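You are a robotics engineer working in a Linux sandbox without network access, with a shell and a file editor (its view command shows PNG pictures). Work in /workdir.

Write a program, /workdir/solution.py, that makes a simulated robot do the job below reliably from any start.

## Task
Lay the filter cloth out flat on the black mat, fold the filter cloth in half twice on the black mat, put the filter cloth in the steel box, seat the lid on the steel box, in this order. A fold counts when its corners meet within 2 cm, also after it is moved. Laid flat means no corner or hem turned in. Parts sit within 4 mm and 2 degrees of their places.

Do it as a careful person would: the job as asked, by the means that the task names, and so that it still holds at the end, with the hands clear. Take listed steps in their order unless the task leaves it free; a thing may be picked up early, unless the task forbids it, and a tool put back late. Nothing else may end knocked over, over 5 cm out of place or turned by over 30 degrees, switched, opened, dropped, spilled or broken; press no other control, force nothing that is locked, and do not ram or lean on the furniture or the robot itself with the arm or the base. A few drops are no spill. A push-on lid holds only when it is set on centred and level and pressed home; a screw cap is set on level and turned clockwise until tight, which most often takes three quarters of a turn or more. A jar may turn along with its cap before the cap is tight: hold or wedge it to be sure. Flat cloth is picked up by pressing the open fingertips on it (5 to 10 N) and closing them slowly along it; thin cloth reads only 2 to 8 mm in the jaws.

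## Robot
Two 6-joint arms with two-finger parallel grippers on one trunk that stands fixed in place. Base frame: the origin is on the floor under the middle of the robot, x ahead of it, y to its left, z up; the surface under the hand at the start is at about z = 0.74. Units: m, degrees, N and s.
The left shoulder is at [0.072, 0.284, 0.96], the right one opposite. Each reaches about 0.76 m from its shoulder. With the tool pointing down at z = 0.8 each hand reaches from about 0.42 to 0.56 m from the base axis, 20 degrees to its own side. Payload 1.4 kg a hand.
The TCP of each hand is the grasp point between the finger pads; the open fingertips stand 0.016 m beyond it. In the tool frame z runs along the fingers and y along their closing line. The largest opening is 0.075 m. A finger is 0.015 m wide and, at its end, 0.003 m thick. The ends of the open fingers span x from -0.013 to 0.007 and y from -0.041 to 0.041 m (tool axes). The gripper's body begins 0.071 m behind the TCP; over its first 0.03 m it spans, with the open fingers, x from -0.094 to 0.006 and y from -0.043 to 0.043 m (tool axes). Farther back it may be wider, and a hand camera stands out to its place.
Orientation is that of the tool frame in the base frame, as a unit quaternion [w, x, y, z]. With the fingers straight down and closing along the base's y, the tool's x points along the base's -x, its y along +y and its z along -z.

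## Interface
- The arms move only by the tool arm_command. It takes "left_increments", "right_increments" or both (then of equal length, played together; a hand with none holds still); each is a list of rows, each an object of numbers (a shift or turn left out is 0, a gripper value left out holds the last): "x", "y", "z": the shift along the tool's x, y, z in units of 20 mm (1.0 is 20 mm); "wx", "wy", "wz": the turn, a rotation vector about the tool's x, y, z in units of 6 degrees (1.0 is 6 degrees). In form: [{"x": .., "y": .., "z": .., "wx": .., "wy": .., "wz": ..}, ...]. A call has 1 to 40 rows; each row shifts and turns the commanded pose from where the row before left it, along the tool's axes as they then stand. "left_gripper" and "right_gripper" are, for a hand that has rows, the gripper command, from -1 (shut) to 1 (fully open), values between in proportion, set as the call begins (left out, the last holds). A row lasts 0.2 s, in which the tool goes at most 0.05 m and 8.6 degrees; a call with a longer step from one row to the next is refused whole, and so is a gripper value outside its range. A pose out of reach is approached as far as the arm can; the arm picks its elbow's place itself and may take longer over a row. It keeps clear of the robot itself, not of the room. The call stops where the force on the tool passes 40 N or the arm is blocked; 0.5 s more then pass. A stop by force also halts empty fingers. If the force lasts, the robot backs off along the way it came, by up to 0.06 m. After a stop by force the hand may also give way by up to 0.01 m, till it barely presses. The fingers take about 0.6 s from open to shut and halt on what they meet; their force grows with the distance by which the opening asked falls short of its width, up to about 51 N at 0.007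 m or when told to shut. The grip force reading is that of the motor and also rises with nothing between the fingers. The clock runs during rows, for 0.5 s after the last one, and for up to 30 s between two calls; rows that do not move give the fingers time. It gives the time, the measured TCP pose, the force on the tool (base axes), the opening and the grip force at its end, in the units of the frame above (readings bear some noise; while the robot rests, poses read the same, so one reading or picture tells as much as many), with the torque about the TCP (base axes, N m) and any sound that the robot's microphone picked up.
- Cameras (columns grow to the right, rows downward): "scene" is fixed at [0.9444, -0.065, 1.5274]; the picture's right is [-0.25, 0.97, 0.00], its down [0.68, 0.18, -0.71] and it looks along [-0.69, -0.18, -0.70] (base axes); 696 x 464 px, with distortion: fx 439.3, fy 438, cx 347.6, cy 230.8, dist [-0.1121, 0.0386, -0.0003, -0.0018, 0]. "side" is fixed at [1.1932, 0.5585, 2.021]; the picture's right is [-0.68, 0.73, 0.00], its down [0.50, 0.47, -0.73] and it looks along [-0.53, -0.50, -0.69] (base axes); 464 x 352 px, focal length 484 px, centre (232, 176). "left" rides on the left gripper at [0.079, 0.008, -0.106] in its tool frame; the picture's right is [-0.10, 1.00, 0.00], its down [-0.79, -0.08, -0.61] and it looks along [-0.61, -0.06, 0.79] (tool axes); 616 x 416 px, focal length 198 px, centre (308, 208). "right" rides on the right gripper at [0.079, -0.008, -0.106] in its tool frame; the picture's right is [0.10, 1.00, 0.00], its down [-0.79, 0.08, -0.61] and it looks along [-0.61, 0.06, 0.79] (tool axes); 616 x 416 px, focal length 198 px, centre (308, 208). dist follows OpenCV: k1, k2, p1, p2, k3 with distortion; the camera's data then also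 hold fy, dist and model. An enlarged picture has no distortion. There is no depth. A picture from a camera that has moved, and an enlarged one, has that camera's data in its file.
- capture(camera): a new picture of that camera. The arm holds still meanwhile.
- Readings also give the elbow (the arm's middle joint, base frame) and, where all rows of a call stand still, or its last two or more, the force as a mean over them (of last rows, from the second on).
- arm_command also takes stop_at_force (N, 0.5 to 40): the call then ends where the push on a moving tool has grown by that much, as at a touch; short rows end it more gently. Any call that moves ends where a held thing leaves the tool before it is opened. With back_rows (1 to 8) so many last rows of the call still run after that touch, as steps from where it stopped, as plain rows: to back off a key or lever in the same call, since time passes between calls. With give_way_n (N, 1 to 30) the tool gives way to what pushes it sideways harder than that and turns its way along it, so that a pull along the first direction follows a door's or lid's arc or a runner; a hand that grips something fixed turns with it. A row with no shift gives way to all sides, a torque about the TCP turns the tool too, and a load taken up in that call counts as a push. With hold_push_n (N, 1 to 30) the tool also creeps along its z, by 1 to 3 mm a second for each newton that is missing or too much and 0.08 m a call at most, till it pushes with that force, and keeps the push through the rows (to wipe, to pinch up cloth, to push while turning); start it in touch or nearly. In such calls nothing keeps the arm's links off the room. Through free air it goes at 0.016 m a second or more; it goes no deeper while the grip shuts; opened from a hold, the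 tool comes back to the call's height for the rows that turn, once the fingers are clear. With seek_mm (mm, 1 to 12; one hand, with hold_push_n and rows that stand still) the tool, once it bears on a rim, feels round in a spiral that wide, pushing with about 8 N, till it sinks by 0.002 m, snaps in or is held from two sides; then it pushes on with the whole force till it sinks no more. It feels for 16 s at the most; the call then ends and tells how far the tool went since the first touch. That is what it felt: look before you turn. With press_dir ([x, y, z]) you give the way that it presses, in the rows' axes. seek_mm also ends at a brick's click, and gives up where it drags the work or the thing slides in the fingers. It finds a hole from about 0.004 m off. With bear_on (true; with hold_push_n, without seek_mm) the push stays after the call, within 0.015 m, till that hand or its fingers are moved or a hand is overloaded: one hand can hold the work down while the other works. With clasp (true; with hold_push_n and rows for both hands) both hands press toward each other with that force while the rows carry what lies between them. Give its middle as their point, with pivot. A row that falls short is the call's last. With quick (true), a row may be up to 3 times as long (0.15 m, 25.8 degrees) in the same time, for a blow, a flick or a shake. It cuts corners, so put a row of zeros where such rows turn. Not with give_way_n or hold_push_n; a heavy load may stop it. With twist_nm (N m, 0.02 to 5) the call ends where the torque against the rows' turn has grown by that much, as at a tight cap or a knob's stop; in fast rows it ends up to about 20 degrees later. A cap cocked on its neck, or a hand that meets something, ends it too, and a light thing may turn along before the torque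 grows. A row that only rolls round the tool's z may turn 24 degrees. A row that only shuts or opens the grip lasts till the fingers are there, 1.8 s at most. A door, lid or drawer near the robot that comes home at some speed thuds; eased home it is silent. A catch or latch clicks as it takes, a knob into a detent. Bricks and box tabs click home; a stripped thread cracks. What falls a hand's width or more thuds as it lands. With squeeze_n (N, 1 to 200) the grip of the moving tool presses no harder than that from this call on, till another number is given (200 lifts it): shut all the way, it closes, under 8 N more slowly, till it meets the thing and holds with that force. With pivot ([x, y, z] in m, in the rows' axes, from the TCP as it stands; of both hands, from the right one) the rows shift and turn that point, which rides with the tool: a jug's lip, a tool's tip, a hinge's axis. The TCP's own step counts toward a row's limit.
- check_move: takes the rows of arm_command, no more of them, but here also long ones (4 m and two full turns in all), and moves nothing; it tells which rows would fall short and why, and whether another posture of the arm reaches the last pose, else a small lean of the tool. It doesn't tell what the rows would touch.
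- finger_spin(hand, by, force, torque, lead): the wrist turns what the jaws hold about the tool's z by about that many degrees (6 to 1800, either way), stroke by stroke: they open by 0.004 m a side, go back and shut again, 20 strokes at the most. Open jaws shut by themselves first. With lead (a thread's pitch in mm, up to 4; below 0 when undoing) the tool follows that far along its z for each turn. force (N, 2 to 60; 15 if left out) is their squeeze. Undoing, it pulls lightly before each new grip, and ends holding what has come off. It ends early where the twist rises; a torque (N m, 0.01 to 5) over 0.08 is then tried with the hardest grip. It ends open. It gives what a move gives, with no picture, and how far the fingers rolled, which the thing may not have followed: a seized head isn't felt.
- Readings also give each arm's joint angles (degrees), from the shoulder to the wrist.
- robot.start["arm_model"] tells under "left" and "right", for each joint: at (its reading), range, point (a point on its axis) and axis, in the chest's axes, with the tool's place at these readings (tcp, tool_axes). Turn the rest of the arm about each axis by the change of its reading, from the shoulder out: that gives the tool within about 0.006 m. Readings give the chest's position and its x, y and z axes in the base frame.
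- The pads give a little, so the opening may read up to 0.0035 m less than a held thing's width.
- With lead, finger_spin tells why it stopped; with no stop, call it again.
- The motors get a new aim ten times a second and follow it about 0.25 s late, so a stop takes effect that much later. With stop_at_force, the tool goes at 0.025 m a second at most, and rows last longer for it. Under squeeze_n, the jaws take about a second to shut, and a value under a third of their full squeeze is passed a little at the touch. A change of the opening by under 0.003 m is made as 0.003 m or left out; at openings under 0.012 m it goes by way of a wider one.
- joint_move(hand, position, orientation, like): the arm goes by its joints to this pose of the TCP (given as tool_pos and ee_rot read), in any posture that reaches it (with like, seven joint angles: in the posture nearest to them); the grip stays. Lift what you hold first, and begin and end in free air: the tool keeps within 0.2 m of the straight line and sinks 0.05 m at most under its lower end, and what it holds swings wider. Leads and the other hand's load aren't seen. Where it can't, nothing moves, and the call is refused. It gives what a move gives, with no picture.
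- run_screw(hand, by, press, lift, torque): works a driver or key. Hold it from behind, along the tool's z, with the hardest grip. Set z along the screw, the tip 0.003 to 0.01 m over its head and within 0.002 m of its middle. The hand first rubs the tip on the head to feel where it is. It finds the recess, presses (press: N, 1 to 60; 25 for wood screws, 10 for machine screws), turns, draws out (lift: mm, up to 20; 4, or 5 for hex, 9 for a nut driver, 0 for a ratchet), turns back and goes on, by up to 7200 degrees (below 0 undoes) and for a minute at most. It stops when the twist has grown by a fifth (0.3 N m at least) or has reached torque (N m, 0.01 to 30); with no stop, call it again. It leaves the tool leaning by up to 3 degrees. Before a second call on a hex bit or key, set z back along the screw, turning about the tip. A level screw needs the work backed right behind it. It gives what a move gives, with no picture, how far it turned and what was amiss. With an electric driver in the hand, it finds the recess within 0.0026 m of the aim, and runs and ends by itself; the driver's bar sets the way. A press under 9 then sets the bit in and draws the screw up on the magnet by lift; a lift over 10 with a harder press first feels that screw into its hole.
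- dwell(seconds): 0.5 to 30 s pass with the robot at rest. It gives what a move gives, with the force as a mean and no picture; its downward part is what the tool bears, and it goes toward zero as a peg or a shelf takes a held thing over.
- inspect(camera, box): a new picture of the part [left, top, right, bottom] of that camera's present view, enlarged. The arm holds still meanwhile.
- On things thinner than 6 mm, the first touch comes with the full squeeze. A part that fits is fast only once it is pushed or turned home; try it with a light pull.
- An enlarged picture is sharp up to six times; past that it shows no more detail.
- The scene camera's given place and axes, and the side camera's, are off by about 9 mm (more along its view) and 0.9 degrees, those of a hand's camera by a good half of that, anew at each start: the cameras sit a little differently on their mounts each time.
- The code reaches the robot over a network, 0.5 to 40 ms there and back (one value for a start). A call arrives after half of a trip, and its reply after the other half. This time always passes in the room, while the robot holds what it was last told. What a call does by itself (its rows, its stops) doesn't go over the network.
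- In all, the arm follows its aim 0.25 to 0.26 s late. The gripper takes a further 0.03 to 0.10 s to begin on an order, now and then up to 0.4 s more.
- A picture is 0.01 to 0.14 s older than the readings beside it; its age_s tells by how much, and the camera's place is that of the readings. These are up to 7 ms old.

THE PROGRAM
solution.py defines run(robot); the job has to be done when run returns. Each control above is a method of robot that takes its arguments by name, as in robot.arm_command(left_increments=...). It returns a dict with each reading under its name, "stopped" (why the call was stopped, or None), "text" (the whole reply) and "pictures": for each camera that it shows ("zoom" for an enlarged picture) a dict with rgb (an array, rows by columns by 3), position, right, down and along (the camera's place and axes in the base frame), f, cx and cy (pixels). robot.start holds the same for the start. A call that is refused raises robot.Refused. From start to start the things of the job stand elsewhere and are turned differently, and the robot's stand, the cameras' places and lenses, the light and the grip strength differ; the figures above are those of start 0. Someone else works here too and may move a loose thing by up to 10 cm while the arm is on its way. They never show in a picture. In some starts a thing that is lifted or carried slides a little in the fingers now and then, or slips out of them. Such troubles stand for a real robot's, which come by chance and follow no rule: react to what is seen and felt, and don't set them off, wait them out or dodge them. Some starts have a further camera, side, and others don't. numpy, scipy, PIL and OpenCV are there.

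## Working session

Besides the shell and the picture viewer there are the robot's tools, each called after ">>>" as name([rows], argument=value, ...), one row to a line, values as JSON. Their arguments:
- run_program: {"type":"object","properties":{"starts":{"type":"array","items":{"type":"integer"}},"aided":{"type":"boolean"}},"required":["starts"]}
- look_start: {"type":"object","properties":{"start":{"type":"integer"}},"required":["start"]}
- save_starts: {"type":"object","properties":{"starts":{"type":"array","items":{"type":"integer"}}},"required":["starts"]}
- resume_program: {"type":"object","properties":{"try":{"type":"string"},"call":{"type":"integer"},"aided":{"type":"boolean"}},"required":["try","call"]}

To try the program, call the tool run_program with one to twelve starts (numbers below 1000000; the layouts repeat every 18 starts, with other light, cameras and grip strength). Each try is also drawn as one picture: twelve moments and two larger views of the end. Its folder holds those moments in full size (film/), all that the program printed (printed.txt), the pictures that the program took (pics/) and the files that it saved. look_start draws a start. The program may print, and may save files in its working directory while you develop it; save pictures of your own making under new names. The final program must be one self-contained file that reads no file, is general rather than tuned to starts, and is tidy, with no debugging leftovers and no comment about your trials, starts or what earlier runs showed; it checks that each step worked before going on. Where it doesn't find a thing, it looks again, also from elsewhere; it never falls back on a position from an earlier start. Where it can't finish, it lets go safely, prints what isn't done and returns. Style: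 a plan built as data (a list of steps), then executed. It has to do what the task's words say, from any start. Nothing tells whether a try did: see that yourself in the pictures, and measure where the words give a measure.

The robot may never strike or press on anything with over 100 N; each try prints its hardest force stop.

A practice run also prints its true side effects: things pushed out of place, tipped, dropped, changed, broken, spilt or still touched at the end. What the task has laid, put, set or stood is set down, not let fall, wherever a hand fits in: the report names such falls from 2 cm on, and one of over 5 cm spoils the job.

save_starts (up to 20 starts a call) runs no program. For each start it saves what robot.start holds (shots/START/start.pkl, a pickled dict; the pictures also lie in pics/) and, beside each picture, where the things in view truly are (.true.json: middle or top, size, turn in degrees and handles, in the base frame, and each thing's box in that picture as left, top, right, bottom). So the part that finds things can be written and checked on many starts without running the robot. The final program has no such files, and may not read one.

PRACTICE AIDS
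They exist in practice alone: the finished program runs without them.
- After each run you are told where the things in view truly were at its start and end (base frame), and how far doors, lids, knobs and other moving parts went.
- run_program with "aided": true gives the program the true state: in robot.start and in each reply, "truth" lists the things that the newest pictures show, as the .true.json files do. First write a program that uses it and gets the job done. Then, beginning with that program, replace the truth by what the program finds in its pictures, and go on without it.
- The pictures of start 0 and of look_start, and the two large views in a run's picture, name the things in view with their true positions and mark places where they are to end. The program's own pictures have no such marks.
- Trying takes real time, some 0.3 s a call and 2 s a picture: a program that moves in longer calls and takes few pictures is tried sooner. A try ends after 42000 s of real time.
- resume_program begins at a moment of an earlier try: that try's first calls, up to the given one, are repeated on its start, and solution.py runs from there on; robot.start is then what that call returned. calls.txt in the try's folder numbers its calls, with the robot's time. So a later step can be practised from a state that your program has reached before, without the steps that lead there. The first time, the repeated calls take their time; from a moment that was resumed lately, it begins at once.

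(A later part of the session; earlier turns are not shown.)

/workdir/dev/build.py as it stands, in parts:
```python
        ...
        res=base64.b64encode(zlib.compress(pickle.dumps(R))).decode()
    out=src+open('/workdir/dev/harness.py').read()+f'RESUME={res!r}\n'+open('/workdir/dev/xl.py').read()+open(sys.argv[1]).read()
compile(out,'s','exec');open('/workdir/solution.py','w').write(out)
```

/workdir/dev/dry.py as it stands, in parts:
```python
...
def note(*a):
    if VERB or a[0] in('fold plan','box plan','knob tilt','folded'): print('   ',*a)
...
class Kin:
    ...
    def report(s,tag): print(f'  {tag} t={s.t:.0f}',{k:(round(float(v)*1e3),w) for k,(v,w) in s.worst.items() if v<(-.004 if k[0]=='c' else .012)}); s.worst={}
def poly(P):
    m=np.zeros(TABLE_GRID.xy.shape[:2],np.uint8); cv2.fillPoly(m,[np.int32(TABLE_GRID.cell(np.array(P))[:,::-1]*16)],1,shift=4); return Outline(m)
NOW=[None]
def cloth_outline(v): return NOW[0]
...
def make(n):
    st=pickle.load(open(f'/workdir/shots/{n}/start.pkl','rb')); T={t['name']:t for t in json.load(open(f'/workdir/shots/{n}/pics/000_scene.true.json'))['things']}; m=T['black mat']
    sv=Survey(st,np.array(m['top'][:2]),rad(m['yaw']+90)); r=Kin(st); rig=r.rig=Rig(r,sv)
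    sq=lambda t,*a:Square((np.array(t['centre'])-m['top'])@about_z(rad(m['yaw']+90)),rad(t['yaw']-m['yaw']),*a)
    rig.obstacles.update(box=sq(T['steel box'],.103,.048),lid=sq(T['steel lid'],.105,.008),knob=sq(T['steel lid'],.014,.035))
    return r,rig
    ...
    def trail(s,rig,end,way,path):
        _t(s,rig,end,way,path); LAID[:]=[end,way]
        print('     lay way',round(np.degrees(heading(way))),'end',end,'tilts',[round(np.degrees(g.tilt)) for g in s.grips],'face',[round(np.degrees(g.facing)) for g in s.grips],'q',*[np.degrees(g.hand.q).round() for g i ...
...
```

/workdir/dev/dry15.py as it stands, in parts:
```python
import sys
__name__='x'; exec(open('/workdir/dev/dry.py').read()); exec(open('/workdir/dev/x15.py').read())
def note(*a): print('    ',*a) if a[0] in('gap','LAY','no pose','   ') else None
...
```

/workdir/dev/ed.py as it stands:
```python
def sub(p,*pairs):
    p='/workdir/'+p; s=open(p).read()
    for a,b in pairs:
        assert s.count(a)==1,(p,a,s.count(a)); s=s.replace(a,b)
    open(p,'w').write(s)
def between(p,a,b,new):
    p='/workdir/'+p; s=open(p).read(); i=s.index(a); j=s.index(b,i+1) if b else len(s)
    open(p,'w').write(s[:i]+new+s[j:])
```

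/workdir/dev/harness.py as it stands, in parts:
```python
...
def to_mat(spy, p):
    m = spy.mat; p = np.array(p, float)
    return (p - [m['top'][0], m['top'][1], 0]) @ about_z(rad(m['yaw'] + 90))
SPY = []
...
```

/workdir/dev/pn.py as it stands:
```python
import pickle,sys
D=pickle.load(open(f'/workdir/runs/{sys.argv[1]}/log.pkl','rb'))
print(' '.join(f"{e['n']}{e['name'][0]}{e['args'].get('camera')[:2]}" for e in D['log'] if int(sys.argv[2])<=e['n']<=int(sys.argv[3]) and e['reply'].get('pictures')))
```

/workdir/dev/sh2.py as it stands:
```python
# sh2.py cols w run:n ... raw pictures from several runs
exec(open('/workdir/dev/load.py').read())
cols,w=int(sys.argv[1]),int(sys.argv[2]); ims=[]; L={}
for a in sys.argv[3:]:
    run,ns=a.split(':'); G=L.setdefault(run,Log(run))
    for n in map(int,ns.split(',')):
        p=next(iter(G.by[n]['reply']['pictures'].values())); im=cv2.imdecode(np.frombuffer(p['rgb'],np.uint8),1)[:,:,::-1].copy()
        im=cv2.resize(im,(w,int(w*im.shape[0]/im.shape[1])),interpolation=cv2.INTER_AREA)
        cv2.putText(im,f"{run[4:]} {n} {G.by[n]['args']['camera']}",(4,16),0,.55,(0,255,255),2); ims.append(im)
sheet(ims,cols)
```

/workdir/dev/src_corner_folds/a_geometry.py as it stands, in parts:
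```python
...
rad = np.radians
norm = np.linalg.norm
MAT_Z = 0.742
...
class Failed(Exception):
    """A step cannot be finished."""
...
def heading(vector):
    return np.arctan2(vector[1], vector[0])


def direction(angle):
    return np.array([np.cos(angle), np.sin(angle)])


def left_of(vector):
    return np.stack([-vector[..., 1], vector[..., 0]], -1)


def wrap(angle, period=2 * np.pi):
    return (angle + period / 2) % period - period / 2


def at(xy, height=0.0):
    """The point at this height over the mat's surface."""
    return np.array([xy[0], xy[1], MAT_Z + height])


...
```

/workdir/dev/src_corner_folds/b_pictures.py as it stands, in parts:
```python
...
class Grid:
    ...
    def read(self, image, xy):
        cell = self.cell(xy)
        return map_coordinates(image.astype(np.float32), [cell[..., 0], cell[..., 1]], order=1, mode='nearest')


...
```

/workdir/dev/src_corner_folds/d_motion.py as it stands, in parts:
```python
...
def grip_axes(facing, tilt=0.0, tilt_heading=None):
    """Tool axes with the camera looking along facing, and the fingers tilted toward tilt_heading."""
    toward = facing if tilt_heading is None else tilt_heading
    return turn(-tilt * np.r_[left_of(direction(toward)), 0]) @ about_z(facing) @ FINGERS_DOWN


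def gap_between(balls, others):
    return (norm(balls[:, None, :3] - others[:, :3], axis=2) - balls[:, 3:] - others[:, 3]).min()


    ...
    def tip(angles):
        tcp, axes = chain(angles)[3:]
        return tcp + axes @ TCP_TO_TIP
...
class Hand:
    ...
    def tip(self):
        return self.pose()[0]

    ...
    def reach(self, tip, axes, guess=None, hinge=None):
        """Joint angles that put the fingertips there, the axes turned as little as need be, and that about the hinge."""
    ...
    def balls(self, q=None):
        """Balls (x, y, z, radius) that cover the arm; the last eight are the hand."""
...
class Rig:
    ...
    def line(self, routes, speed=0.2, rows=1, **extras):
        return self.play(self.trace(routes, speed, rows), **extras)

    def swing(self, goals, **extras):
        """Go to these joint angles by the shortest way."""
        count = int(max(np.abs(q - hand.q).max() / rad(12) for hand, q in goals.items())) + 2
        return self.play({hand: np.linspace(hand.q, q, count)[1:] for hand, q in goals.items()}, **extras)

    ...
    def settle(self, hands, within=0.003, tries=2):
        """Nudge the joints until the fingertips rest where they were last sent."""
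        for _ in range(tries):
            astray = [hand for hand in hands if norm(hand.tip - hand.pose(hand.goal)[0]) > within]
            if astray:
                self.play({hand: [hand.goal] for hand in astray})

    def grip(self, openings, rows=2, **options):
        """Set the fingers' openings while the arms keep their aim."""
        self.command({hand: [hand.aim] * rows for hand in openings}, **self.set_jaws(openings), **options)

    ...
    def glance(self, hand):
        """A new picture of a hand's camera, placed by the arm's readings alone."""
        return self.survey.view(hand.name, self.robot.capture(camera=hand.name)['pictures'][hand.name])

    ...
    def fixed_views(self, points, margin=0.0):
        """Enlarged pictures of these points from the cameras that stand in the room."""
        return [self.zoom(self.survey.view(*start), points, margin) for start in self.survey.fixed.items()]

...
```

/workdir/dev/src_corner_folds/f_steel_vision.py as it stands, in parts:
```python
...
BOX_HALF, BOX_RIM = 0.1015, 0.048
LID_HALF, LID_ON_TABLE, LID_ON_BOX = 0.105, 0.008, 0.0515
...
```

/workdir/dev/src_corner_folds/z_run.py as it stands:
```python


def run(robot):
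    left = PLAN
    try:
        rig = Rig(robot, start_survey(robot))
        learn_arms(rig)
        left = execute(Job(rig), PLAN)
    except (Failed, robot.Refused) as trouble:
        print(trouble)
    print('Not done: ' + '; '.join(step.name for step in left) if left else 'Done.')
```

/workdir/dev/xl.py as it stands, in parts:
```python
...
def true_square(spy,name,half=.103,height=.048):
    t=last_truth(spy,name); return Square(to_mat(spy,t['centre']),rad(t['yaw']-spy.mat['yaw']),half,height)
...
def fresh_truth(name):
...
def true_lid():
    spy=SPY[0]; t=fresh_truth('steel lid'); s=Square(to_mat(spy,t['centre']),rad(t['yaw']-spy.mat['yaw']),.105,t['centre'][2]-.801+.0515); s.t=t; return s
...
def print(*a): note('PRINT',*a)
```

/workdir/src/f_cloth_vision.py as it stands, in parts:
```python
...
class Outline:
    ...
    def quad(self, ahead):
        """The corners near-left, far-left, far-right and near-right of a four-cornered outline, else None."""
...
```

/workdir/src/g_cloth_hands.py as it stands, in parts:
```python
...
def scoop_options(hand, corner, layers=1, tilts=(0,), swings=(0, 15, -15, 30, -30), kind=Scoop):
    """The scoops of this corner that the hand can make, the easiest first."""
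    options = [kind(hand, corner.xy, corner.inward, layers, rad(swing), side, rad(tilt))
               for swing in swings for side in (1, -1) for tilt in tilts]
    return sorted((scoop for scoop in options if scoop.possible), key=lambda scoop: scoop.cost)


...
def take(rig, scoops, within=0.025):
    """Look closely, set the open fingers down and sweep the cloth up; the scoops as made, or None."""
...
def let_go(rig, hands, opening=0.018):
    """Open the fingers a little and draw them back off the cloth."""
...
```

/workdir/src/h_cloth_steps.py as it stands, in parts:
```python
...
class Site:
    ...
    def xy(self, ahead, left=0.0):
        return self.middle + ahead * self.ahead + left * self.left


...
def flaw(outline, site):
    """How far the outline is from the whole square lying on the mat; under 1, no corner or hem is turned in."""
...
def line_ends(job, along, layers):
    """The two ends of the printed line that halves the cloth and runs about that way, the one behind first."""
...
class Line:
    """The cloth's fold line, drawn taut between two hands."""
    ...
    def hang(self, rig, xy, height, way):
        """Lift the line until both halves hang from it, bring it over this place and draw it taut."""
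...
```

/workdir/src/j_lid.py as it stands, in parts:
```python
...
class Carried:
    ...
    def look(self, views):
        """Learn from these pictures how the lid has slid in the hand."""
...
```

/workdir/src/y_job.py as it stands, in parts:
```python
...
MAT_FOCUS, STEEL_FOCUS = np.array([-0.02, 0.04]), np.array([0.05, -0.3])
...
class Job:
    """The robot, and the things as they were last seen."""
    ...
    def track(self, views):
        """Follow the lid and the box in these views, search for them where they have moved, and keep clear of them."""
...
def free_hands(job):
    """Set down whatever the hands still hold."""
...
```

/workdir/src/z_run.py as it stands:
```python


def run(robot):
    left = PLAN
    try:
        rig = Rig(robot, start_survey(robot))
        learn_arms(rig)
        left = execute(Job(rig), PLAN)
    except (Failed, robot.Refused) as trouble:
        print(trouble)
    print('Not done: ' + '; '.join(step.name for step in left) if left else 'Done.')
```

```bash
cd /workdir
cat > dev/xc.py <<'E'
def flat_truth(job):
    t=fresh_truth('filter cloth'); C=to_mat(SPY[0],t['own_corners']); D=np.sort([norm(C[i]-C[j]) for i in range(4) for j in range(i)])
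    note('flaw',float(flaw(job.cloth,job.site)))
    return t['lies_open']>=.97 and D[0]>.3 and job.cloth.quad(job.site.ahead) is not None
def attempt(job,name,act,focus,look=True):
    note('####',name,1); ok=True
    try: act(job)
    except (Failed,job.rig.robot.Refused) as e: print(f'{name}: {e}'); ok=False
    if look or not ok: free_hands(job); job.look(focus)
    return ok
def corners_now():
    return to_mat(SPY[0],fresh_truth('filter cloth')['own_corners'])-[0,0,MAT_Z]
def snap(rig,tag,point,margin=.12,hands=()):
    n=SPY[0].n+1; rig.fixed_views([point],margin)
    for h in hands: rig.glance(h)
    C=corners_now(); note('  snap',tag,f'pic{n}',C,'D',np.sort([norm(C[i]-C[j]) for i in range(4) for j in range(i)]),'tips',*[h.tip-[0,0,MAT_Z] for h in rig.hands],'w',[round(h.width*1e4) for h in rig.hands])
def resumed_job(spy,rig,focus=MAT_FOCUS):
    job=Job(rig); job.box=true_square(spy,'steel box',BOX_HALF,BOX_RIM); job.lid=true_lid(); job.lid.half=LID_HALF; job.lid.height=max(job.lid.height,.008)
    hands=[rig.look(h.name) for h in rig.hands]; steel=rig.fixed_views([at(STEEL_FOCUS)],0.28)
    job.views=hands+rig.fixed_views([at(focus)],.25); job.cloth=cloth_outline(job.views); job.track(steel+hands)
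    return job
E
cat > dev/x16.py <<'E'
class Clamp:
    layers=2
    def __init__(s,hand,xy,along,tilt,roll=np.eye(3)):
        s.hand,s.pinch,s.bisector,s.tilt=hand,xy,along,tilt; s.axes=roll@grip_axes(heading(along),tilt)
        s.q=hand.reach(at(xy,.02),s.axes)
    def leaning(s,shut): return s.axes
    def pose(s,height,back=0.0): return s.hand.reach(at(s.pinch,height)-back*s.axes[:,2],s.axes,s.q)
class WidePinch(LinePinch):
    press=8.0
    def place(s): s.middle=s.pinch=s.xy+.02*s.bisector; s.lean,s.opening=0.0,.04
F2_TRAIL=((.2,.15,5),(.16,.125,12),(.11,.095,22),(.06,.055,32),(.025,.028,38),(0,.016,40))
def fold2(job):
    rig,site=job.rig,job.site; L,R=rig.hands
    ends=line_ends(job,direction(rad(-110)),2)
    s=min(scoop_options(L,ends[0],2,(0,),(0,),LineScoop),key=lambda s:abs(wrap(s.facing)))
    t=min(scoop_options(R,ends[1],2,(30,),(90,),WidePinch),key=lambda s:abs(wrap(s.facing-rad(57))))
    grips=take(rig,[s,t],.015)
    if not grips: raise Failed('not taken')
    s,t=grips; b=s.bisector
    rig.line({L:[s.pose(.07,s.pinch-.006*b,1)],R:[t.pose(.065,t.pinch+.006*b,1)]},speed=.1)
    snap(rig,'tent',at((s.pinch+t.pinch)/2,.03))
    rig.line({L:[s.pose(.04,s.pinch-.006*b,1)],R:[t.pose(.04,t.pinch+.006*b,1)]},speed=.1)
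    rig.grip({L:.022},rows=3); rig.line({L:[s.pose(.075,s.pinch-.012*b,1),s.pose(.1,s.pinch-.03*b,1)]},speed=.1)
    c=Clamp(L,s.xy+.036*b,b,rad(33))
    rig.swing({L:c.pose(.03,.07)},openings={L:.055})
    snap(rig,'ridge',at((s.pinch+t.pinch)/2,.02),.1,[L])
    rig.line({L:[c.pose(.016)]},speed=.08); rig.settle([L],.002)
    snap(rig,'astride',L.tip,.06,[L])
    rig.grip({L:0.0},rows=12,squeeze_n=30)
    c.pinch,t.pinch=L.tip[:2],R.tip[:2]
    snap(rig,'clamped',L.tip,.06,[L])
    job.line=line=Line([c,t]); way=-site.ahead; end=site.xy(-.13,-.02)
    line.hang(rig,end-.23*way,.178,way); line.trail(rig,end,way,F2_TRAIL)
    let_go(rig,rig.hands)
def experiment(spy,rig,resumed):
    job=resumed_job(spy,rig)
    attempt(job,'fold the cloth in half again',fold2,MAT_FOCUS)
E
python3 dev/ed.py >/dev/null 2>&1; python3 - <<'E'
import re
p='/workdir/dev/build.py'; s=open(p).read()
s=s.replace("open('/workdir/dev/xl.py').read()+open(sys.argv[1]).read()","open('/workdir/dev/xl.py').read()+open('/workdir/dev/xc.py').read()+open(sys.argv[1]).read()")
open(p,'w').write(s)
E
cat > dev/dry16.py <<'E'
import sys
__name__='x'; exec(open('/workdir/dev/dry.py').read()); exec(open('/workdir/dev/x16.py').read())
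def snap(rig,tag,*a): print('    ',tag,*[np.degrees(h.q).round() for h in rig.hands],round(gap_between(*[h.balls() for h in rig.hands]),3))
for n in (17,1,2):
    r,rig=make(n); job=Job(rig); site=job.site; h=.159; print(n); job.box,job.lid=rig.obstacles['box'],rig.obstacles['lid']; job.look(MAT_FOCUS)
    way=direction(rad(-123 if n==17 else -115)); end=np.maximum(site.xy(-0.02, 0.01), -0.025)+.08*way; l=left_of(way)*h
    job.cloth=NOW[0]=poly([end+l,end-l,end-l-way*h,end+l-way*h]); r.report('')
    fold2(job); snap(rig,'end'); r.report('f2')
E
python3 dev/dry16.py
```

```text
17
   t=3 {}
     tent [-21.  66.  37.  79. -12. -12.] [ 42.  19. 122.  10.   7.  13.] 0.121
     ridge [ -14.   57.   51.   82.  -31. -111.] [ 42.  23. 124.   4.   7.  13.] 0.129
     astride [ -18.   60.   63.   67.  -32. -108.] [ 42.  23. 124.   4.   7.  13.] 0.091
     clamped [ -18.   60.   63.   67.  -32. -108.] [ 42.  23. 124.   4.   7.  13.] 0.091
     end [-34. -11. 166. -19.  -4. -52.] [ 47.   0. 158. -21.  -1.  67.] 0.14
  f2 t=50 {}
1
   t=3 {}
     tent [-31.  70.  30.  77. -12.   6.] [ 30.   7. 138.  10.  16.  31.] 0.121
     ridge [-25.  55.  55.  70. -33. -91.] [ 30.  11. 140.   3.  16.  31.] 0.129
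     astride [-29.  59.  64.  54. -33. -85.] [ 30.  11. 140.   3.  16.  31.] 0.091
     clamped [-29.  59.  64.  54. -33. -85.] [ 30.  11. 140.   3.  16.  31.] 0.091
     end [-57.  11. 161. -45.  17. -29.] [ 22. -14. 164.  -3.  16.  98.] 0.148
  f2 t=49 {}
2
   t=3 {}
     tent [-28.  65.  39.  61. -11.   6.] [ 27.  16. 126.  14.  18.  34.] 0.114
     ridge [-22.  69.  28.  79. -33. -90.] [ 27.  20. 128.   8.  18.  34.] 0.127
     astride [-26.  77.  28.  72. -33. -88.] [ 27.  20. 128.   8.  18.  34.] 0.092
     clamped [-26.  77.  28.  72. -33. -88.] [ 27.  20. 128.   8.  18.  34.] 0.092
     end [-54.  14. 157. -46.  18. -30.] [ 19.  -8. 158.  -2.  17. 103.] 0.145
  f2 t=49 {}
```

```bash
cd /workdir && sed -i 's/(30,),(90,),WidePinch/(20,),(90,),WidePinch/; s/rad(33))/rad(22))/' dev/x16.py && python3 dev/dry16.py && python3 dev/build.py dev/x16.py 021_start17 153
```

```text
17
   t=3 {}
     tent [-21.  66.  37.  79. -12. -12.] [ 43.  28. 106.  27.   5.  13.] 0.089
     ridge [ -19.   52.   57.   77.  -21. -105.] [ 43.  31. 108.  22.   5.  13.] 0.063
     astride [ -22.   55.   70.   60.  -22. -102.] [ 43.  31. 108.  22.   5.  13.] 0.038
     clamped [ -22.   55.   70.   60.  -22. -102.] [ 43.  31. 108.  22.   5.  13.] 0.038
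     end [-46.  -6. 166. -24.  13. -45.] [ 56.   5. 151. -13. -16.  58.] 0.083
  f2 t=49 {}
1
   t=3 {}
     tent [-31.  70.  30.  77. -12.   6.] [ 33.  15. 125.  23.  10.  30.] 0.091
     ridge [-30.  54.  53.  71. -22. -85.] [ 33.  18. 127.  18.  10.  30.] 0.061
     astride [-33.  59.  62.  56. -22. -81.] [ 33.  18. 127.  18.  10.  30.] 0.041
     clamped [-33.  59.  62.  56. -22. -81.] [ 33.  18. 127.  18.  10.  30.] 0.041
     end [-62.  11. 151. -27.  27. -24.] [ 37. -13. 165.  -8.  -3.  84.] 0.087
  f2 t=49 {}
2
   t=3 {}
     tent [-28.  65.  39.  61. -11.   6.] [ 29.  24. 112.  28.  12.  34.] 0.083
     ridge [-27.  68.  28.  78. -22. -87.] [ 29.  27. 114.  23.  12.  34.] 0.061
     astride [-30.  76.  28.  72. -22. -85.] [ 29.  27. 114.  23.  12.  34.] 0.042
     clamped [-30.  76.  28.  72. -22. -85.] [ 29.  27. 114.  23.  12.  34.] 0.042
     end [-58.  14. 149. -31.  26. -26.] [ 32.  -7. 160.  -8.   0.  89.] 0.09
  f2 t=49 {}
```

>>> resume_program(try="021_start17", call=153, aided=true)

```text
start 17: the program ran to its end; ended at 239 s after 64 calls; force stops 0; side effects: none; picture: runs/025_start17/film.png
truly, at the start (base frame, m): filter cloth middle [0.399, 0.304, 0.757], its own corners [[0.391, 0.382, 0.743], [0.477, 0.292, 0.741], [0.479, 0.201, 0.743], [0.255, 0.291, 0.741]], 29% lying open; black mat top [0.48, 0.03, 0.742], turned -90.0 degrees; cloth box top [0.38, -0.287, 0.744], turned -90.0 degrees; steel lid middle [0.642, -0.254, 0.758], turned -76.0 degrees; steel box middle [0.38, -0.287, 0.765], turned -90.0 degrees
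truly, at the end (base frame, m): filter cloth middle [0.394, 0.049, 0.748], its own corners [[0.476, 0.126, 0.743], [0.456, 0.139, 0.743], [0.458, 0.135, 0.75], [0.423, 0.082, 0.743]], 26% lying open; black mat top [0.48, 0.03, 0.742], turned -90.0 degrees; cloth box top [0.38, -0.287, 0.744], turned -90.0 degrees; steel lid middle [0.642, -0.254, 0.758], turned -76.0 degrees; steel box middle [0.38, -0.287, 0.765], turned -90.0 degrees
```

```bash
cd /workdir && cat runs/025_start17/notes.txt | cut -c1-300; python3 dev/pn.py 025_start17 150 300
```

```text
[160 0s] #### fold the cloth in half again 1
[166 189s]  miss [0, -2] [-9, 2]
[167 189s]    line l [2, -4]
[168 189s]    line r [0, 2]
[171 193s]  miss [4, -2] [-3, 0]
[172 193s]    line l [0, -3]
[173 193s]    line r [1, -1]
[176 196s]  miss [-1, 0]
[177 196s]    line l [-1, 0]
[177 196s] press l [21. 89.] in -127 face -37 tilt 0 z0 off -1,0 F8 | press r [-76. -40.] in 143 face 53 tilt 20 z1 off -2,-1 F14 |
[178 199s]   swept w23 lag 11 z5.9 w21 lag -2 z1.5
[181 201s]    held l w23 z13 pinch 25 tool [[-143, 14, 2], [-146, 18, 9]] r w21 z9 pinch 2 tool [[-124, 142, 50], [-126, 152, 53]]
[184 202s]   snap tent pic183 [[-81, 164, 2], [124, -2, 1], [121, -4, 9], [-72, 157, 4]] D [9, 12, 251, 252, 263, 264] tips [19, 66, 85] [-67, -27, 70] w [23, 21]
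[191 212s]   snap ridge pic189 [[-78, 161, 1], [120, 2, 1], [115, 2, 8], [-68, 152, 3]] D [9, 14, 237, 241, 250, 254] tips [13, 82, 91] [-70, -27, 43] w [554, 21]
[197 216s]   snap astride pic195 [[-78, 161, 1], [120, 2, 1], [115, 2, 8], [-67, 152, 2]] D [9, 14, 236, 240, 250, 254] tips [2, 61, 17] [-70, -27, 42] w [554, 21]
[201 221s]   snap clamped pic199 [[-78, 161, 1], [117, 6, 1], [114, 6, 9], [-68, 151, 3]] D [9, 14, 233, 235, 247, 249] tips [3, 60, 18] [-70, -28, 41] w [42, 21]
[203 227s]   span [114, 120]
[205 227s]    hanging tips z [179, 170] span 0.120 w [42, 21] corners(fwd,left,z) [[-28, 62, 49], [-16, 94, 53], [-14, 80, 31], [-1, 100, 56]] D [16, 26, 30, 34, 35, 47]
[208 232s]    laid tips z [16, 17] span 0.115 w [42, 21] corners(fwd,left,z) [[91, 46, 1], [123, 103, 1], [124, 100, 8], [143, 91, 1]] D [8, 23, 24, 64, 66, 69]
[217 239s] == area 0.0252 open 0.260 top 0.764 [[-4, 96, 1], [-24, 109, 1], [-22, 105, 8], [-57, 52, 1]] D [8, 21, 24, 64, 66, 69]
154csc 155cle 156cri 157isc 158isi 159isc 160isi 162cle 163cri 167cle 168cri 172cle 173cri 177cle 180ile 181iri 183isc 184isi 189isc 190isi 191cle 195isc 196isi 197cle 199isc 200isi 201cle 204isc 205isi 207isc 208isi 212cle 213cri 214isc 215isi 216isc 217isi
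```

```bash
cd /workdir && python3 dev/sh2.py 4 490 025_start17:180,181,183,184,189,190,191,195,196,197,199,201,204,205,207,208,214,215,216,217
```

```text
(no output)
```

View /workdir/dev/t.png

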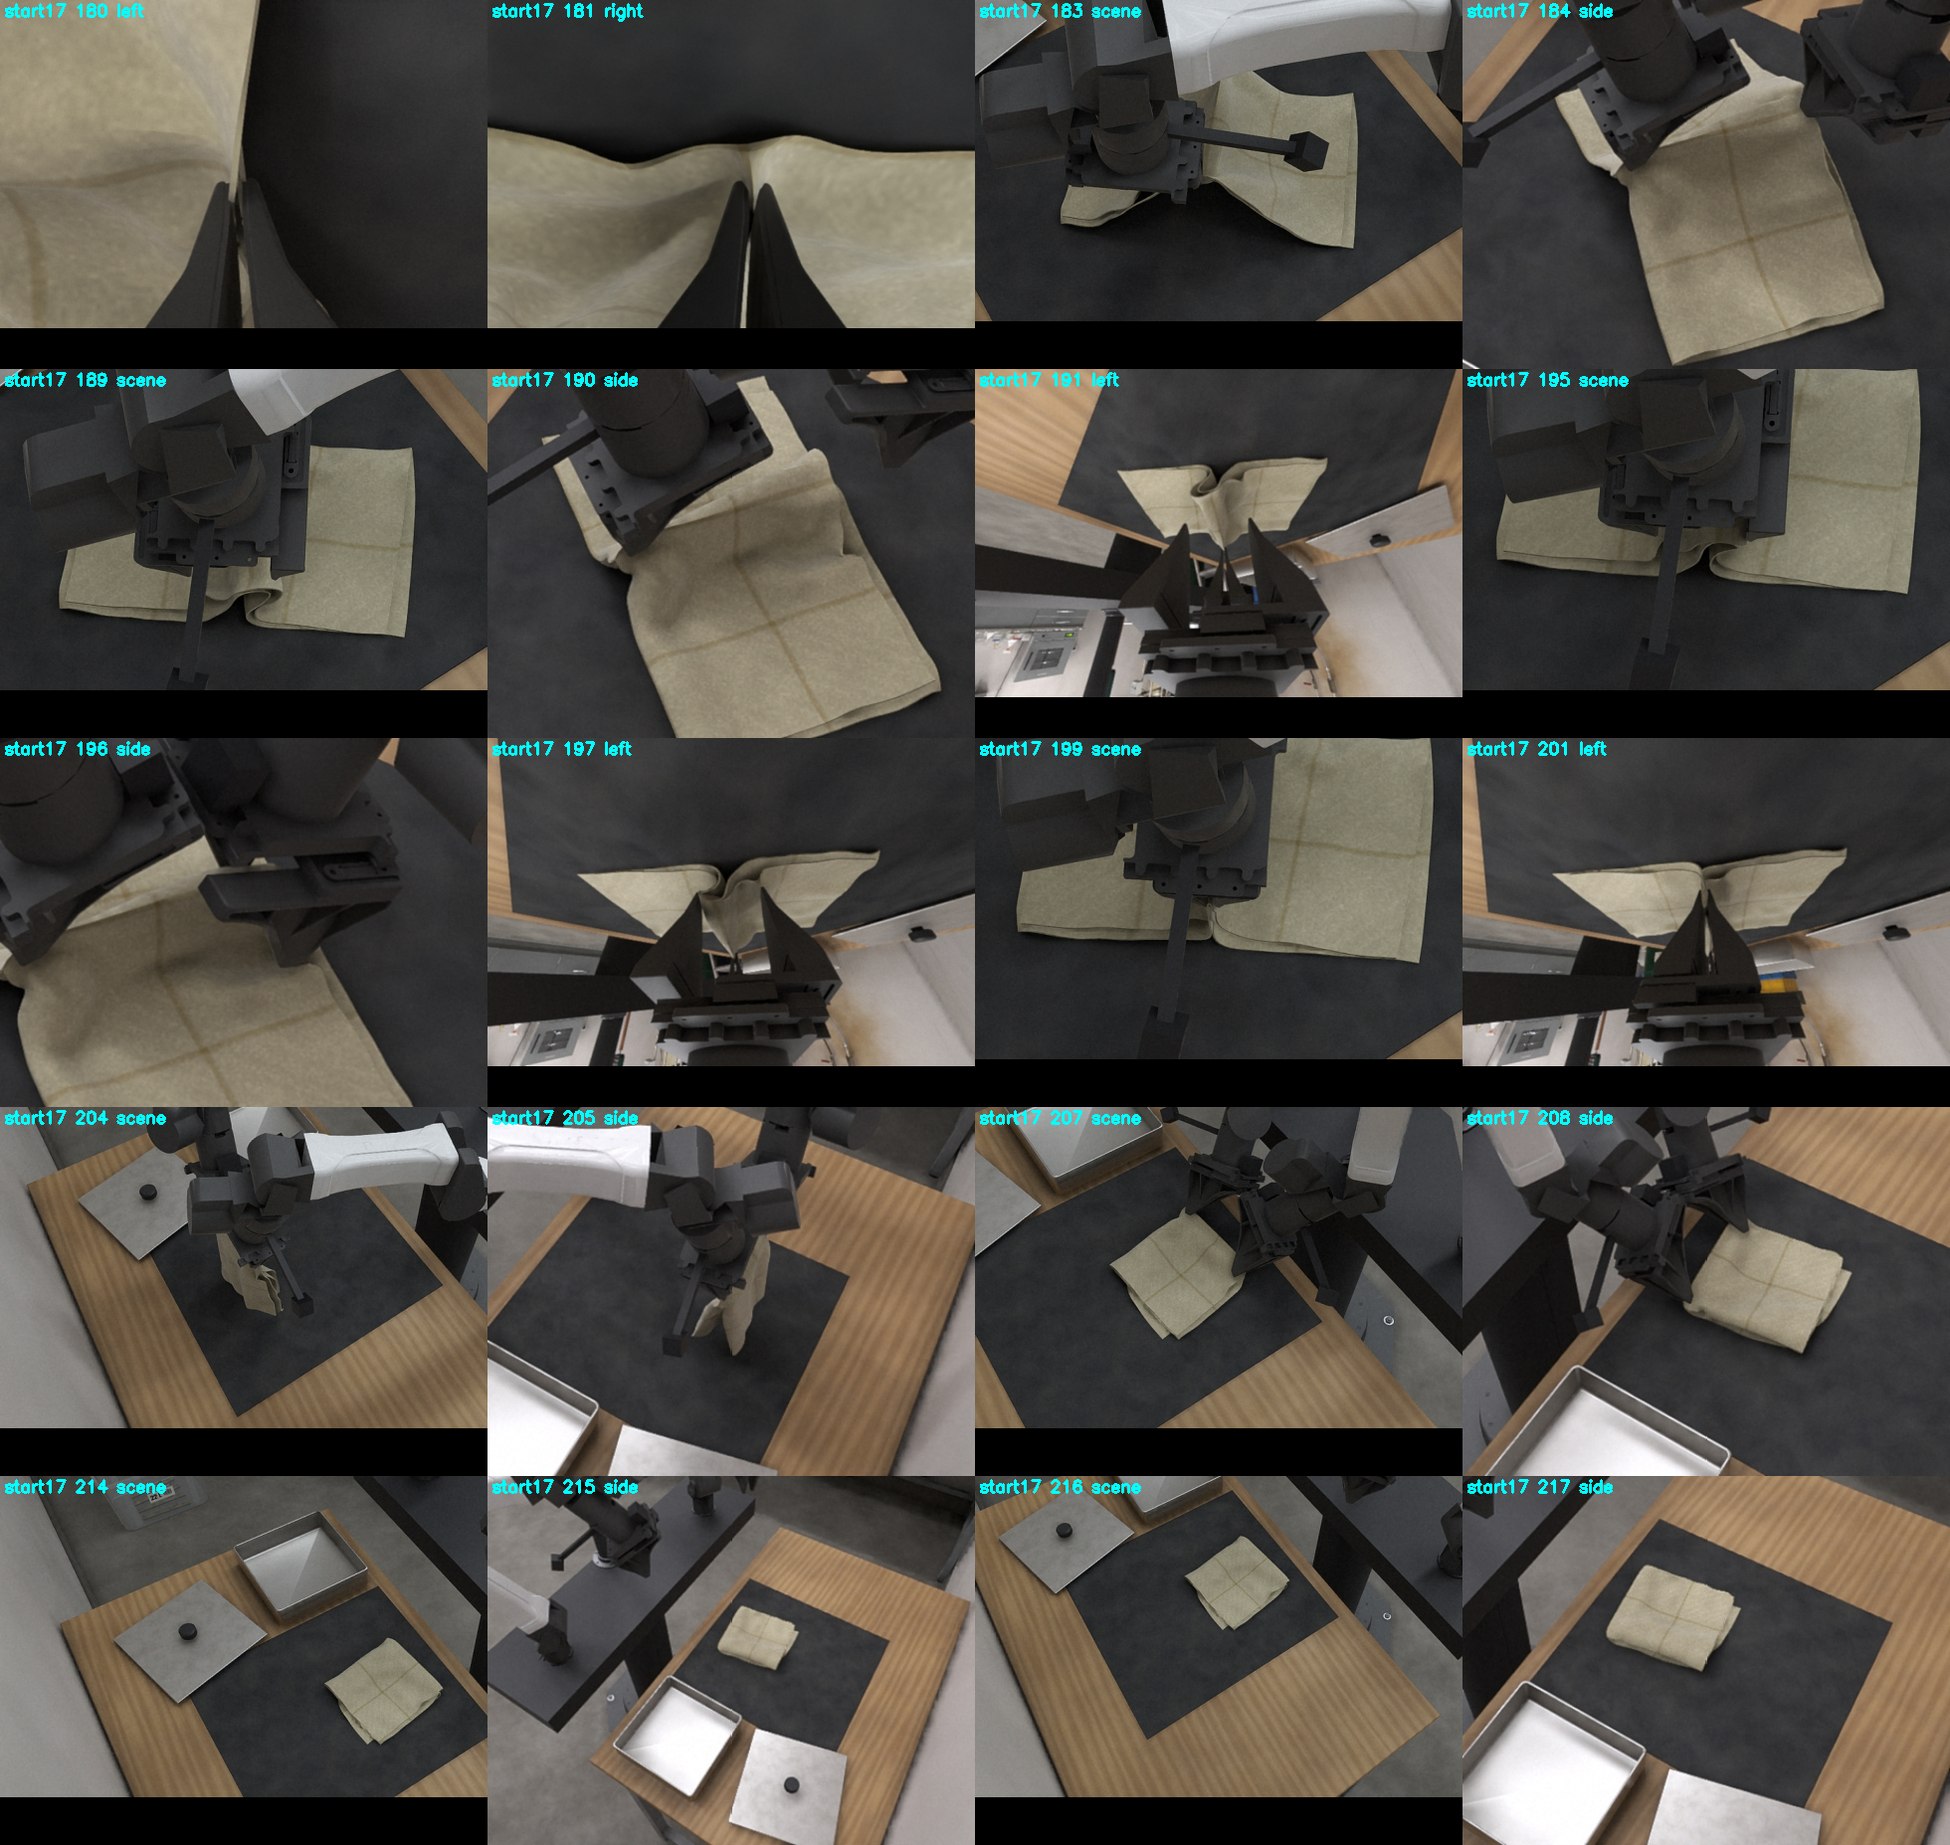

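```bash
cd /workdir && for r in $(ls runs | grep -E '^0(12|18|20)_'); do awk -v r=$r '/fold plan/{f=1;c=0} f&&/held|folded|down|== /{print r, $0; if(/== /){f=0}}' runs/$r/notes.txt | head -4 | cut -c1-230; done
```

```text
012_start1 [134 185s]    held l w17 z7 pinch 16 tool [[2, 1, -3]] r w17 z7 pinch 15 tool [[2, -3, -6]]
012_start1 [138 194s] folded [-5, -5, 3] [0, 9, 1] goals [-136, 192] [-126, -132] [43, 45]
012_start1 [140 194s]    down l w11 z13 pinch 16 tool [[2, 1, -7]] r w14 z11 pinch 15 tool [[1, -1, -10]]
012_start1 [147 201s] == area 0.0506 open 0.500 top 0.757 [[-134, -132, 10], [-117, -124, 1], [-138, 187, 1], [-146, 186, 3]]
012_start10 [134 193s] !! stopped in row 3 (right hand): the held thing left the tool; the commanded pose is now the measured one
012_start10 [135 193s]    held l w20 z6 pinch 20 tool [[3, 2, -14]] r w0 z24 pinch 15 tool [[16, -6, 13]]
012_start10 [146 206s]    held r w18 z5 pinch 18 tool [[4, 1, -13]]
012_start10 [150 214s] folded [-5, -2, -1] [1, 3, 4] goals [-152, 189] [-141, -130] [37, 45]
012_start12 [189 265s] !! stopped in row 4 (right hand): the held thing left the tool; the commanded pose is now the measured one
012_start12 [190 265s]    held l w6 z4 pinch 12 tool [[3, 2, -8]] r w0 z5 pinch 8 tool [[-4, -9, 4]]
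012_start12 [202 278s]    held l w16 z4 pinch 13 tool [[0, 3, -9]] r w0 z6 pinch 12 tool [[7, 3, 2]]
012_start12 [213 291s]    held r w18 z5 pinch 12 tool [[1, -2, 2]]
012_start14 [221 298s]    held l w18 z5 pinch 13 tool [[-13, 1, -21]] r w18 z4 pinch 12 tool [[-1, -2, -1]]
012_start14 [225 306s] folded [-6, -2, -1] [2, 4, 2] goals [-108, 199] [-149, -118] [45, 37]
012_start14 [227 306s]    down l w18 z9 pinch 13 tool [[2, -8, -2]] r w14 z12 pinch 12 tool [[0, -1, -5]]
012_start14 [234 313s] == area 0.0482 open 0.470 top 0.773 [[-143, -118, 14], [-129, 201, 1], [-111, 196, 2], [-137, -108, 7]]
012_start17 [69 103s]    held l w19 z3 pinch 23 tool [[-1, 4, 1]] r w13 z8 pinch 17 tool [[5, -3, 2]]
012_start17 [73 113s] folded [-5, -1, -2] [3, 4, 5] goals [-181, 199] [-181, -126] [39, 44]
012_start17 [75 113s]    down l w19 z8 pinch 23 tool [[-1, 3, 0]] r w11 z15 pinch 17 tool [[5, 2, -2]]
012_start17 [82 120s] == area 0.0524 open 0.520 top 0.754 [[-181, 197, 1], [-175, -119, 1], [-178, -123, 11], [-168, 190, 9]]
012_start4 [206 322s]    held l w18 z5 pinch 17 tool [[-4, 2, -13]] r w0 z7 pinch 12 tool [[3, -11, 2]]
012_start4 [217 338s]    held r w0 z4 pinch 13 tool [[-1, -15, 2]]
012_start4 [227 352s] !! stopped in row 4 (right hand): the held thing left the tool; the commanded pose is now the measured one
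012_start4 [228 352s]    held r w0 z2 pinch 11 tool [[-1, -7, 1]]
012_start5 [188 259s]    held l w0 z4 pinch 22 tool [[5, 15, 3]] r w11 z10 pinch 21 tool [[11, -9, 5]]
012_start5 [205 279s]    held l w15 z4 pinch 18 tool [[3, 4, -1]] r w17 z3 pinch 19 tool [[3, -2, -4]]
012_start5 [209 287s] folded [-9, -5, -2] [-9, 3, -3] goals [-204, 192] [-193, -128] [41, 43]
012_start5 [211 287s]    down l w15 z8 pinch 18 tool [[5, 0, -6]] r w17 z7 pinch 19 tool [[4, -2, -5]]
012_start7 [113 165s]    held l w13 z6 pinch 15 tool [[3, 0, 4]] r w17 z7 pinch 11 tool [[0, -2, -4]]
012_start7 [117 174s] folded [-4, -1, -2] [2, 3, 2] goals [-136, 189] [-129, -130] [37, 41]
012_start7 [119 174s]    down l w11 z8 pinch 15 tool [[2, 0, 2]] r w17 z12 pinch 11 tool [[-1, 0, -7]]
012_start7 [126 182s] == area 0.0509 open 0.510 top 0.756 [[-126, -133, 7], [-130, 177, 10], [-138, 188, 1], [-121, -134, 4]]
020_start1 [212 285s]    held l w17 z13 pinch 19 tool [[5, 0, 1]] r w14 z15 pinch 18 tool [[3, -1, 1]]
020_start1 [215 294s] folded [-3, 1, -1] [2, 1, 1] goals [-110, 183] [-127, -130] tips [-101, 170] [-111, -118] lean [-0.66, -0.64] [-0.65, -0.7]
020_start1 [217 294s]    down l w17 z9 pinch 19 tool [[6, 0, -2]] r w14 z11 pinch 18 tool [[6, 0, 0]]
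020_start1 [226 301s] == area 0.0520 open 0.510 top 0.756 [[-116, -130, 11], [-129, -127, 4], [-123, 186, 8], [-102, 176, 11]] D [15, 23, 304, 306, 313, 316]
020_start10 [337 445s]    held l w23 z12 pinch 24 tool [[5, -1, -11]] r w17 z-4 pinch 23 tool [[-2, 3, -13]]
020_start10 [340 455s] folded [-5, 1, -3] [1, 0, 1] goals [-153, 190] [-168, -129] tips [-145, 179] [-154, -117] lean [-0.55, -0.8] [-0.51, -0.72]
020_start10 [342 455s]    down l w22 z7 pinch 24 tool [[3, 0, -15]] r w17 z11 pinch 23 tool [[-2, -2, -11]]
020_start10 [351 462s] == area 0.0505 open 0.500 top 0.758 [[-171, -127, 15], [-158, -122, 1], [-152, 193, 1], [-159, 188, 12]] D [14, 20, 310, 315, 315, 321]
020_start12 [132 176s]    held l w19 z31 pinch 24 tool [[3, -1, -6]] r w0 z7 pinch 23 tool [[0, 1, 3]]
020_start12 [143 191s]    held r w18 z11 pinch 16 tool [[2, 0, -13]]
020_start12 [146 201s] folded [4, -1, 1] [0, 1, 2] goals [-184, 189] [-180, -135] tips [-166, 176] [-167, -120] lean [-0.57, -0.74] [-0.6, -0.72]
020_start12 [148 201s]    down l w19 z11 pinch 24 tool [[1, 3, -5]] r w18 z12 pinch 16 tool [[-1, -1, -16]]
020_start13 [231 309s]    held l w18 z24 pinch 25 tool [[-2, -2, -14]] r w21 z14 pinch 26 tool [[1, 1, 2]]
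020_start13 [234 318s] folded [3, -2, 3] [-3, 0, 0] goals [-197, 188] [-193, -127] tips [-181, 174] [-184, -115] lean [-0.57, -0.73] [-0.56, -0.73]
020_start13 [236 318s]    down l w18 z13 pinch 25 tool [[5, -14, 2]] r w21 z10 pinch 26 tool [[-3, -2, -1]]
020_start13 [245 327s] == area 0.0516 open 0.520 top 0.760 [[-186, -135, 2], [-188, -118, 18], [-203, 185, 7], [-186, 182, 1]] D [18, 23, 300, 304, 317, 320]
020_start14 [236 329s]    held l w14 z9 pinch 25 tool [[-1, -1, -11]] r w24 z9 pinch 19 tool [[5, -2, -6]]
020_start14 [238 337s] folded [0, 1, 0] [1, 2, 0] goals [-131, 176] [-129, -148] tips [-119, 164] [-116, -133] lean [-0.59, -0.7] [-0.62, -0.75]
020_start14 [240 337s]    down l w14 z10 pinch 25 tool [[1, -4, 0]] r w21 z10 pinch 19 tool [[5, -1, -9]]
020_start14 [249 349s] == area 0.0506 open 0.500 top 0.770 [[-126, -148, 1], [-123, -140, 12], [-142, 167, 11], [-122, 166, 8]] D [14, 20, 306, 308, 314, 316]
020_start17 [126 175s]    held l w0 z6 pinch 22 tool [[-2, 9, 5]] r w0 z7 pinch 23 tool [[2, -14, 3]]
020_start17 [139 190s]    held l w17 z6 pinch 21 tool [[-15, 3, 6]] r w0 z11 pinch 16 tool [[12, -9, 1]]
020_start17 [150 204s]    held r w0 z23 pinch 16 tool [[17, -12, 12]]
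020_start17 [162 215s] == area 0.1028 open 0.980 top 0.762 [[143, -131, 1], [-180, -141, 1], [-182, 182, 1], [112, 168, 1]] D [294, 301, 323, 323, 425, 451]
020_start2 [118 160s] !! stopped in row 3 (left hand): the held thing left the tool; the commanded pose is now the measured one
020_start2 [120 160s]    held l w0 z21 pinch 23 tool [[12, 21, 12]] r w20 z15 pinch 25 tool [[0, -3, 5]]
020_start2 [131 174s]    held l w16 z20 pinch 21 tool [[6, 1, 2]]
020_start2 [134 186s] folded [-1, -2, 1] [-4, 5, 2] goals [-211, 200] [-209, -123] tips [-199, 185] [-200, -106] lean [-0.64, -0.58] [-0.68, -0.66]
020_start4 [138 191s]    held l w0 z16 pinch 16 tool [[11, 15, 7]] r w22 z5 pinch 25 tool [[-8, 2, 6]]
020_start4 [149 206s]    held l w18 z10 pinch 13 tool [[13, -7, -5]]
020_start4 [152 215s] folded [2, 0, 0] [-5, 2, 1] goals [-217, 199] [-222, -123] tips [-203, 186] [-213, -109] lean [-0.66, -0.62] [-0.63, -0.73]
020_start4 [154 215s]    down l w16 z10 pinch 13 tool [[7, 3, -1]] r w22 z11 pinch 25 tool [[-1, -4, 5]]
020_start5 [267 339s]    held l w19 z19 pinch 23 tool [[3, 4, 3]] r w0 z17 pinch 26 tool [[16, -24, 5]]
020_start5 [278 353s]    held r w8 z11 pinch 30 tool [[3, -29, 2]]
020_start5 [289 368s]    held r w0 z25 pinch 28 tool [[18, -26, 9]]
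020_start5 [301 379s] == area 0.1050 open 0.990 top 0.753 [[128, -120, 1], [-187, -125, 1], [-194, 198, 3], [121, 196, 1]] D [315, 315, 316, 323, 445, 453]
020_start7 [206 284s]    held l w25 z4 pinch 24 tool [[-15, -1, -3]] r w19 z9 pinch 25 tool [[-7, -1, -3]]
020_start7 [209 293s] folded [3, -2, 0] [-2, 2, 0] goals [-156, 181] [-149, -140] tips [-139, 169] [-140, -124] lean [-0.48, -0.8] [-0.5, -0.76]
020_start7 [211 293s]    down l w25 z10 pinch 24 tool [[-18, -3, -7]] r w19 z10 pinch 25 tool [[3, 7, -1]]
020_start7 [220 301s] == area 0.0534 open 0.520 top 0.759 [[-165, -126, 3], [-156, 174, 5], [-153, 182, 1], [-142, -131, 2]] D [9, 24, 300, 305, 308, 313]
020_start8 [139 182s]    held l w8 z8 pinch 20 tool [[7, 10, 2]] r w23 z4 pinch 28 tool [[-2, 2, -4]]
020_start8 [152 197s]    held l w23 z4 pinch 23 tool [[7, -1, -1]]
020_start8 [155 207s] folded [5, -2, 3] [3, 1, 2] goals [-210, 174] [-198, -138] tips [-191, 160] [-182, -124] lean [-0.57, -0.76] [-0.49, -0.75]
020_start8 [157 207s]    down l w23 z13 pinch 23 tool [[5, 1, -4]] r w23 z12 pinch 28 tool [[-10, 1, -7]]
```

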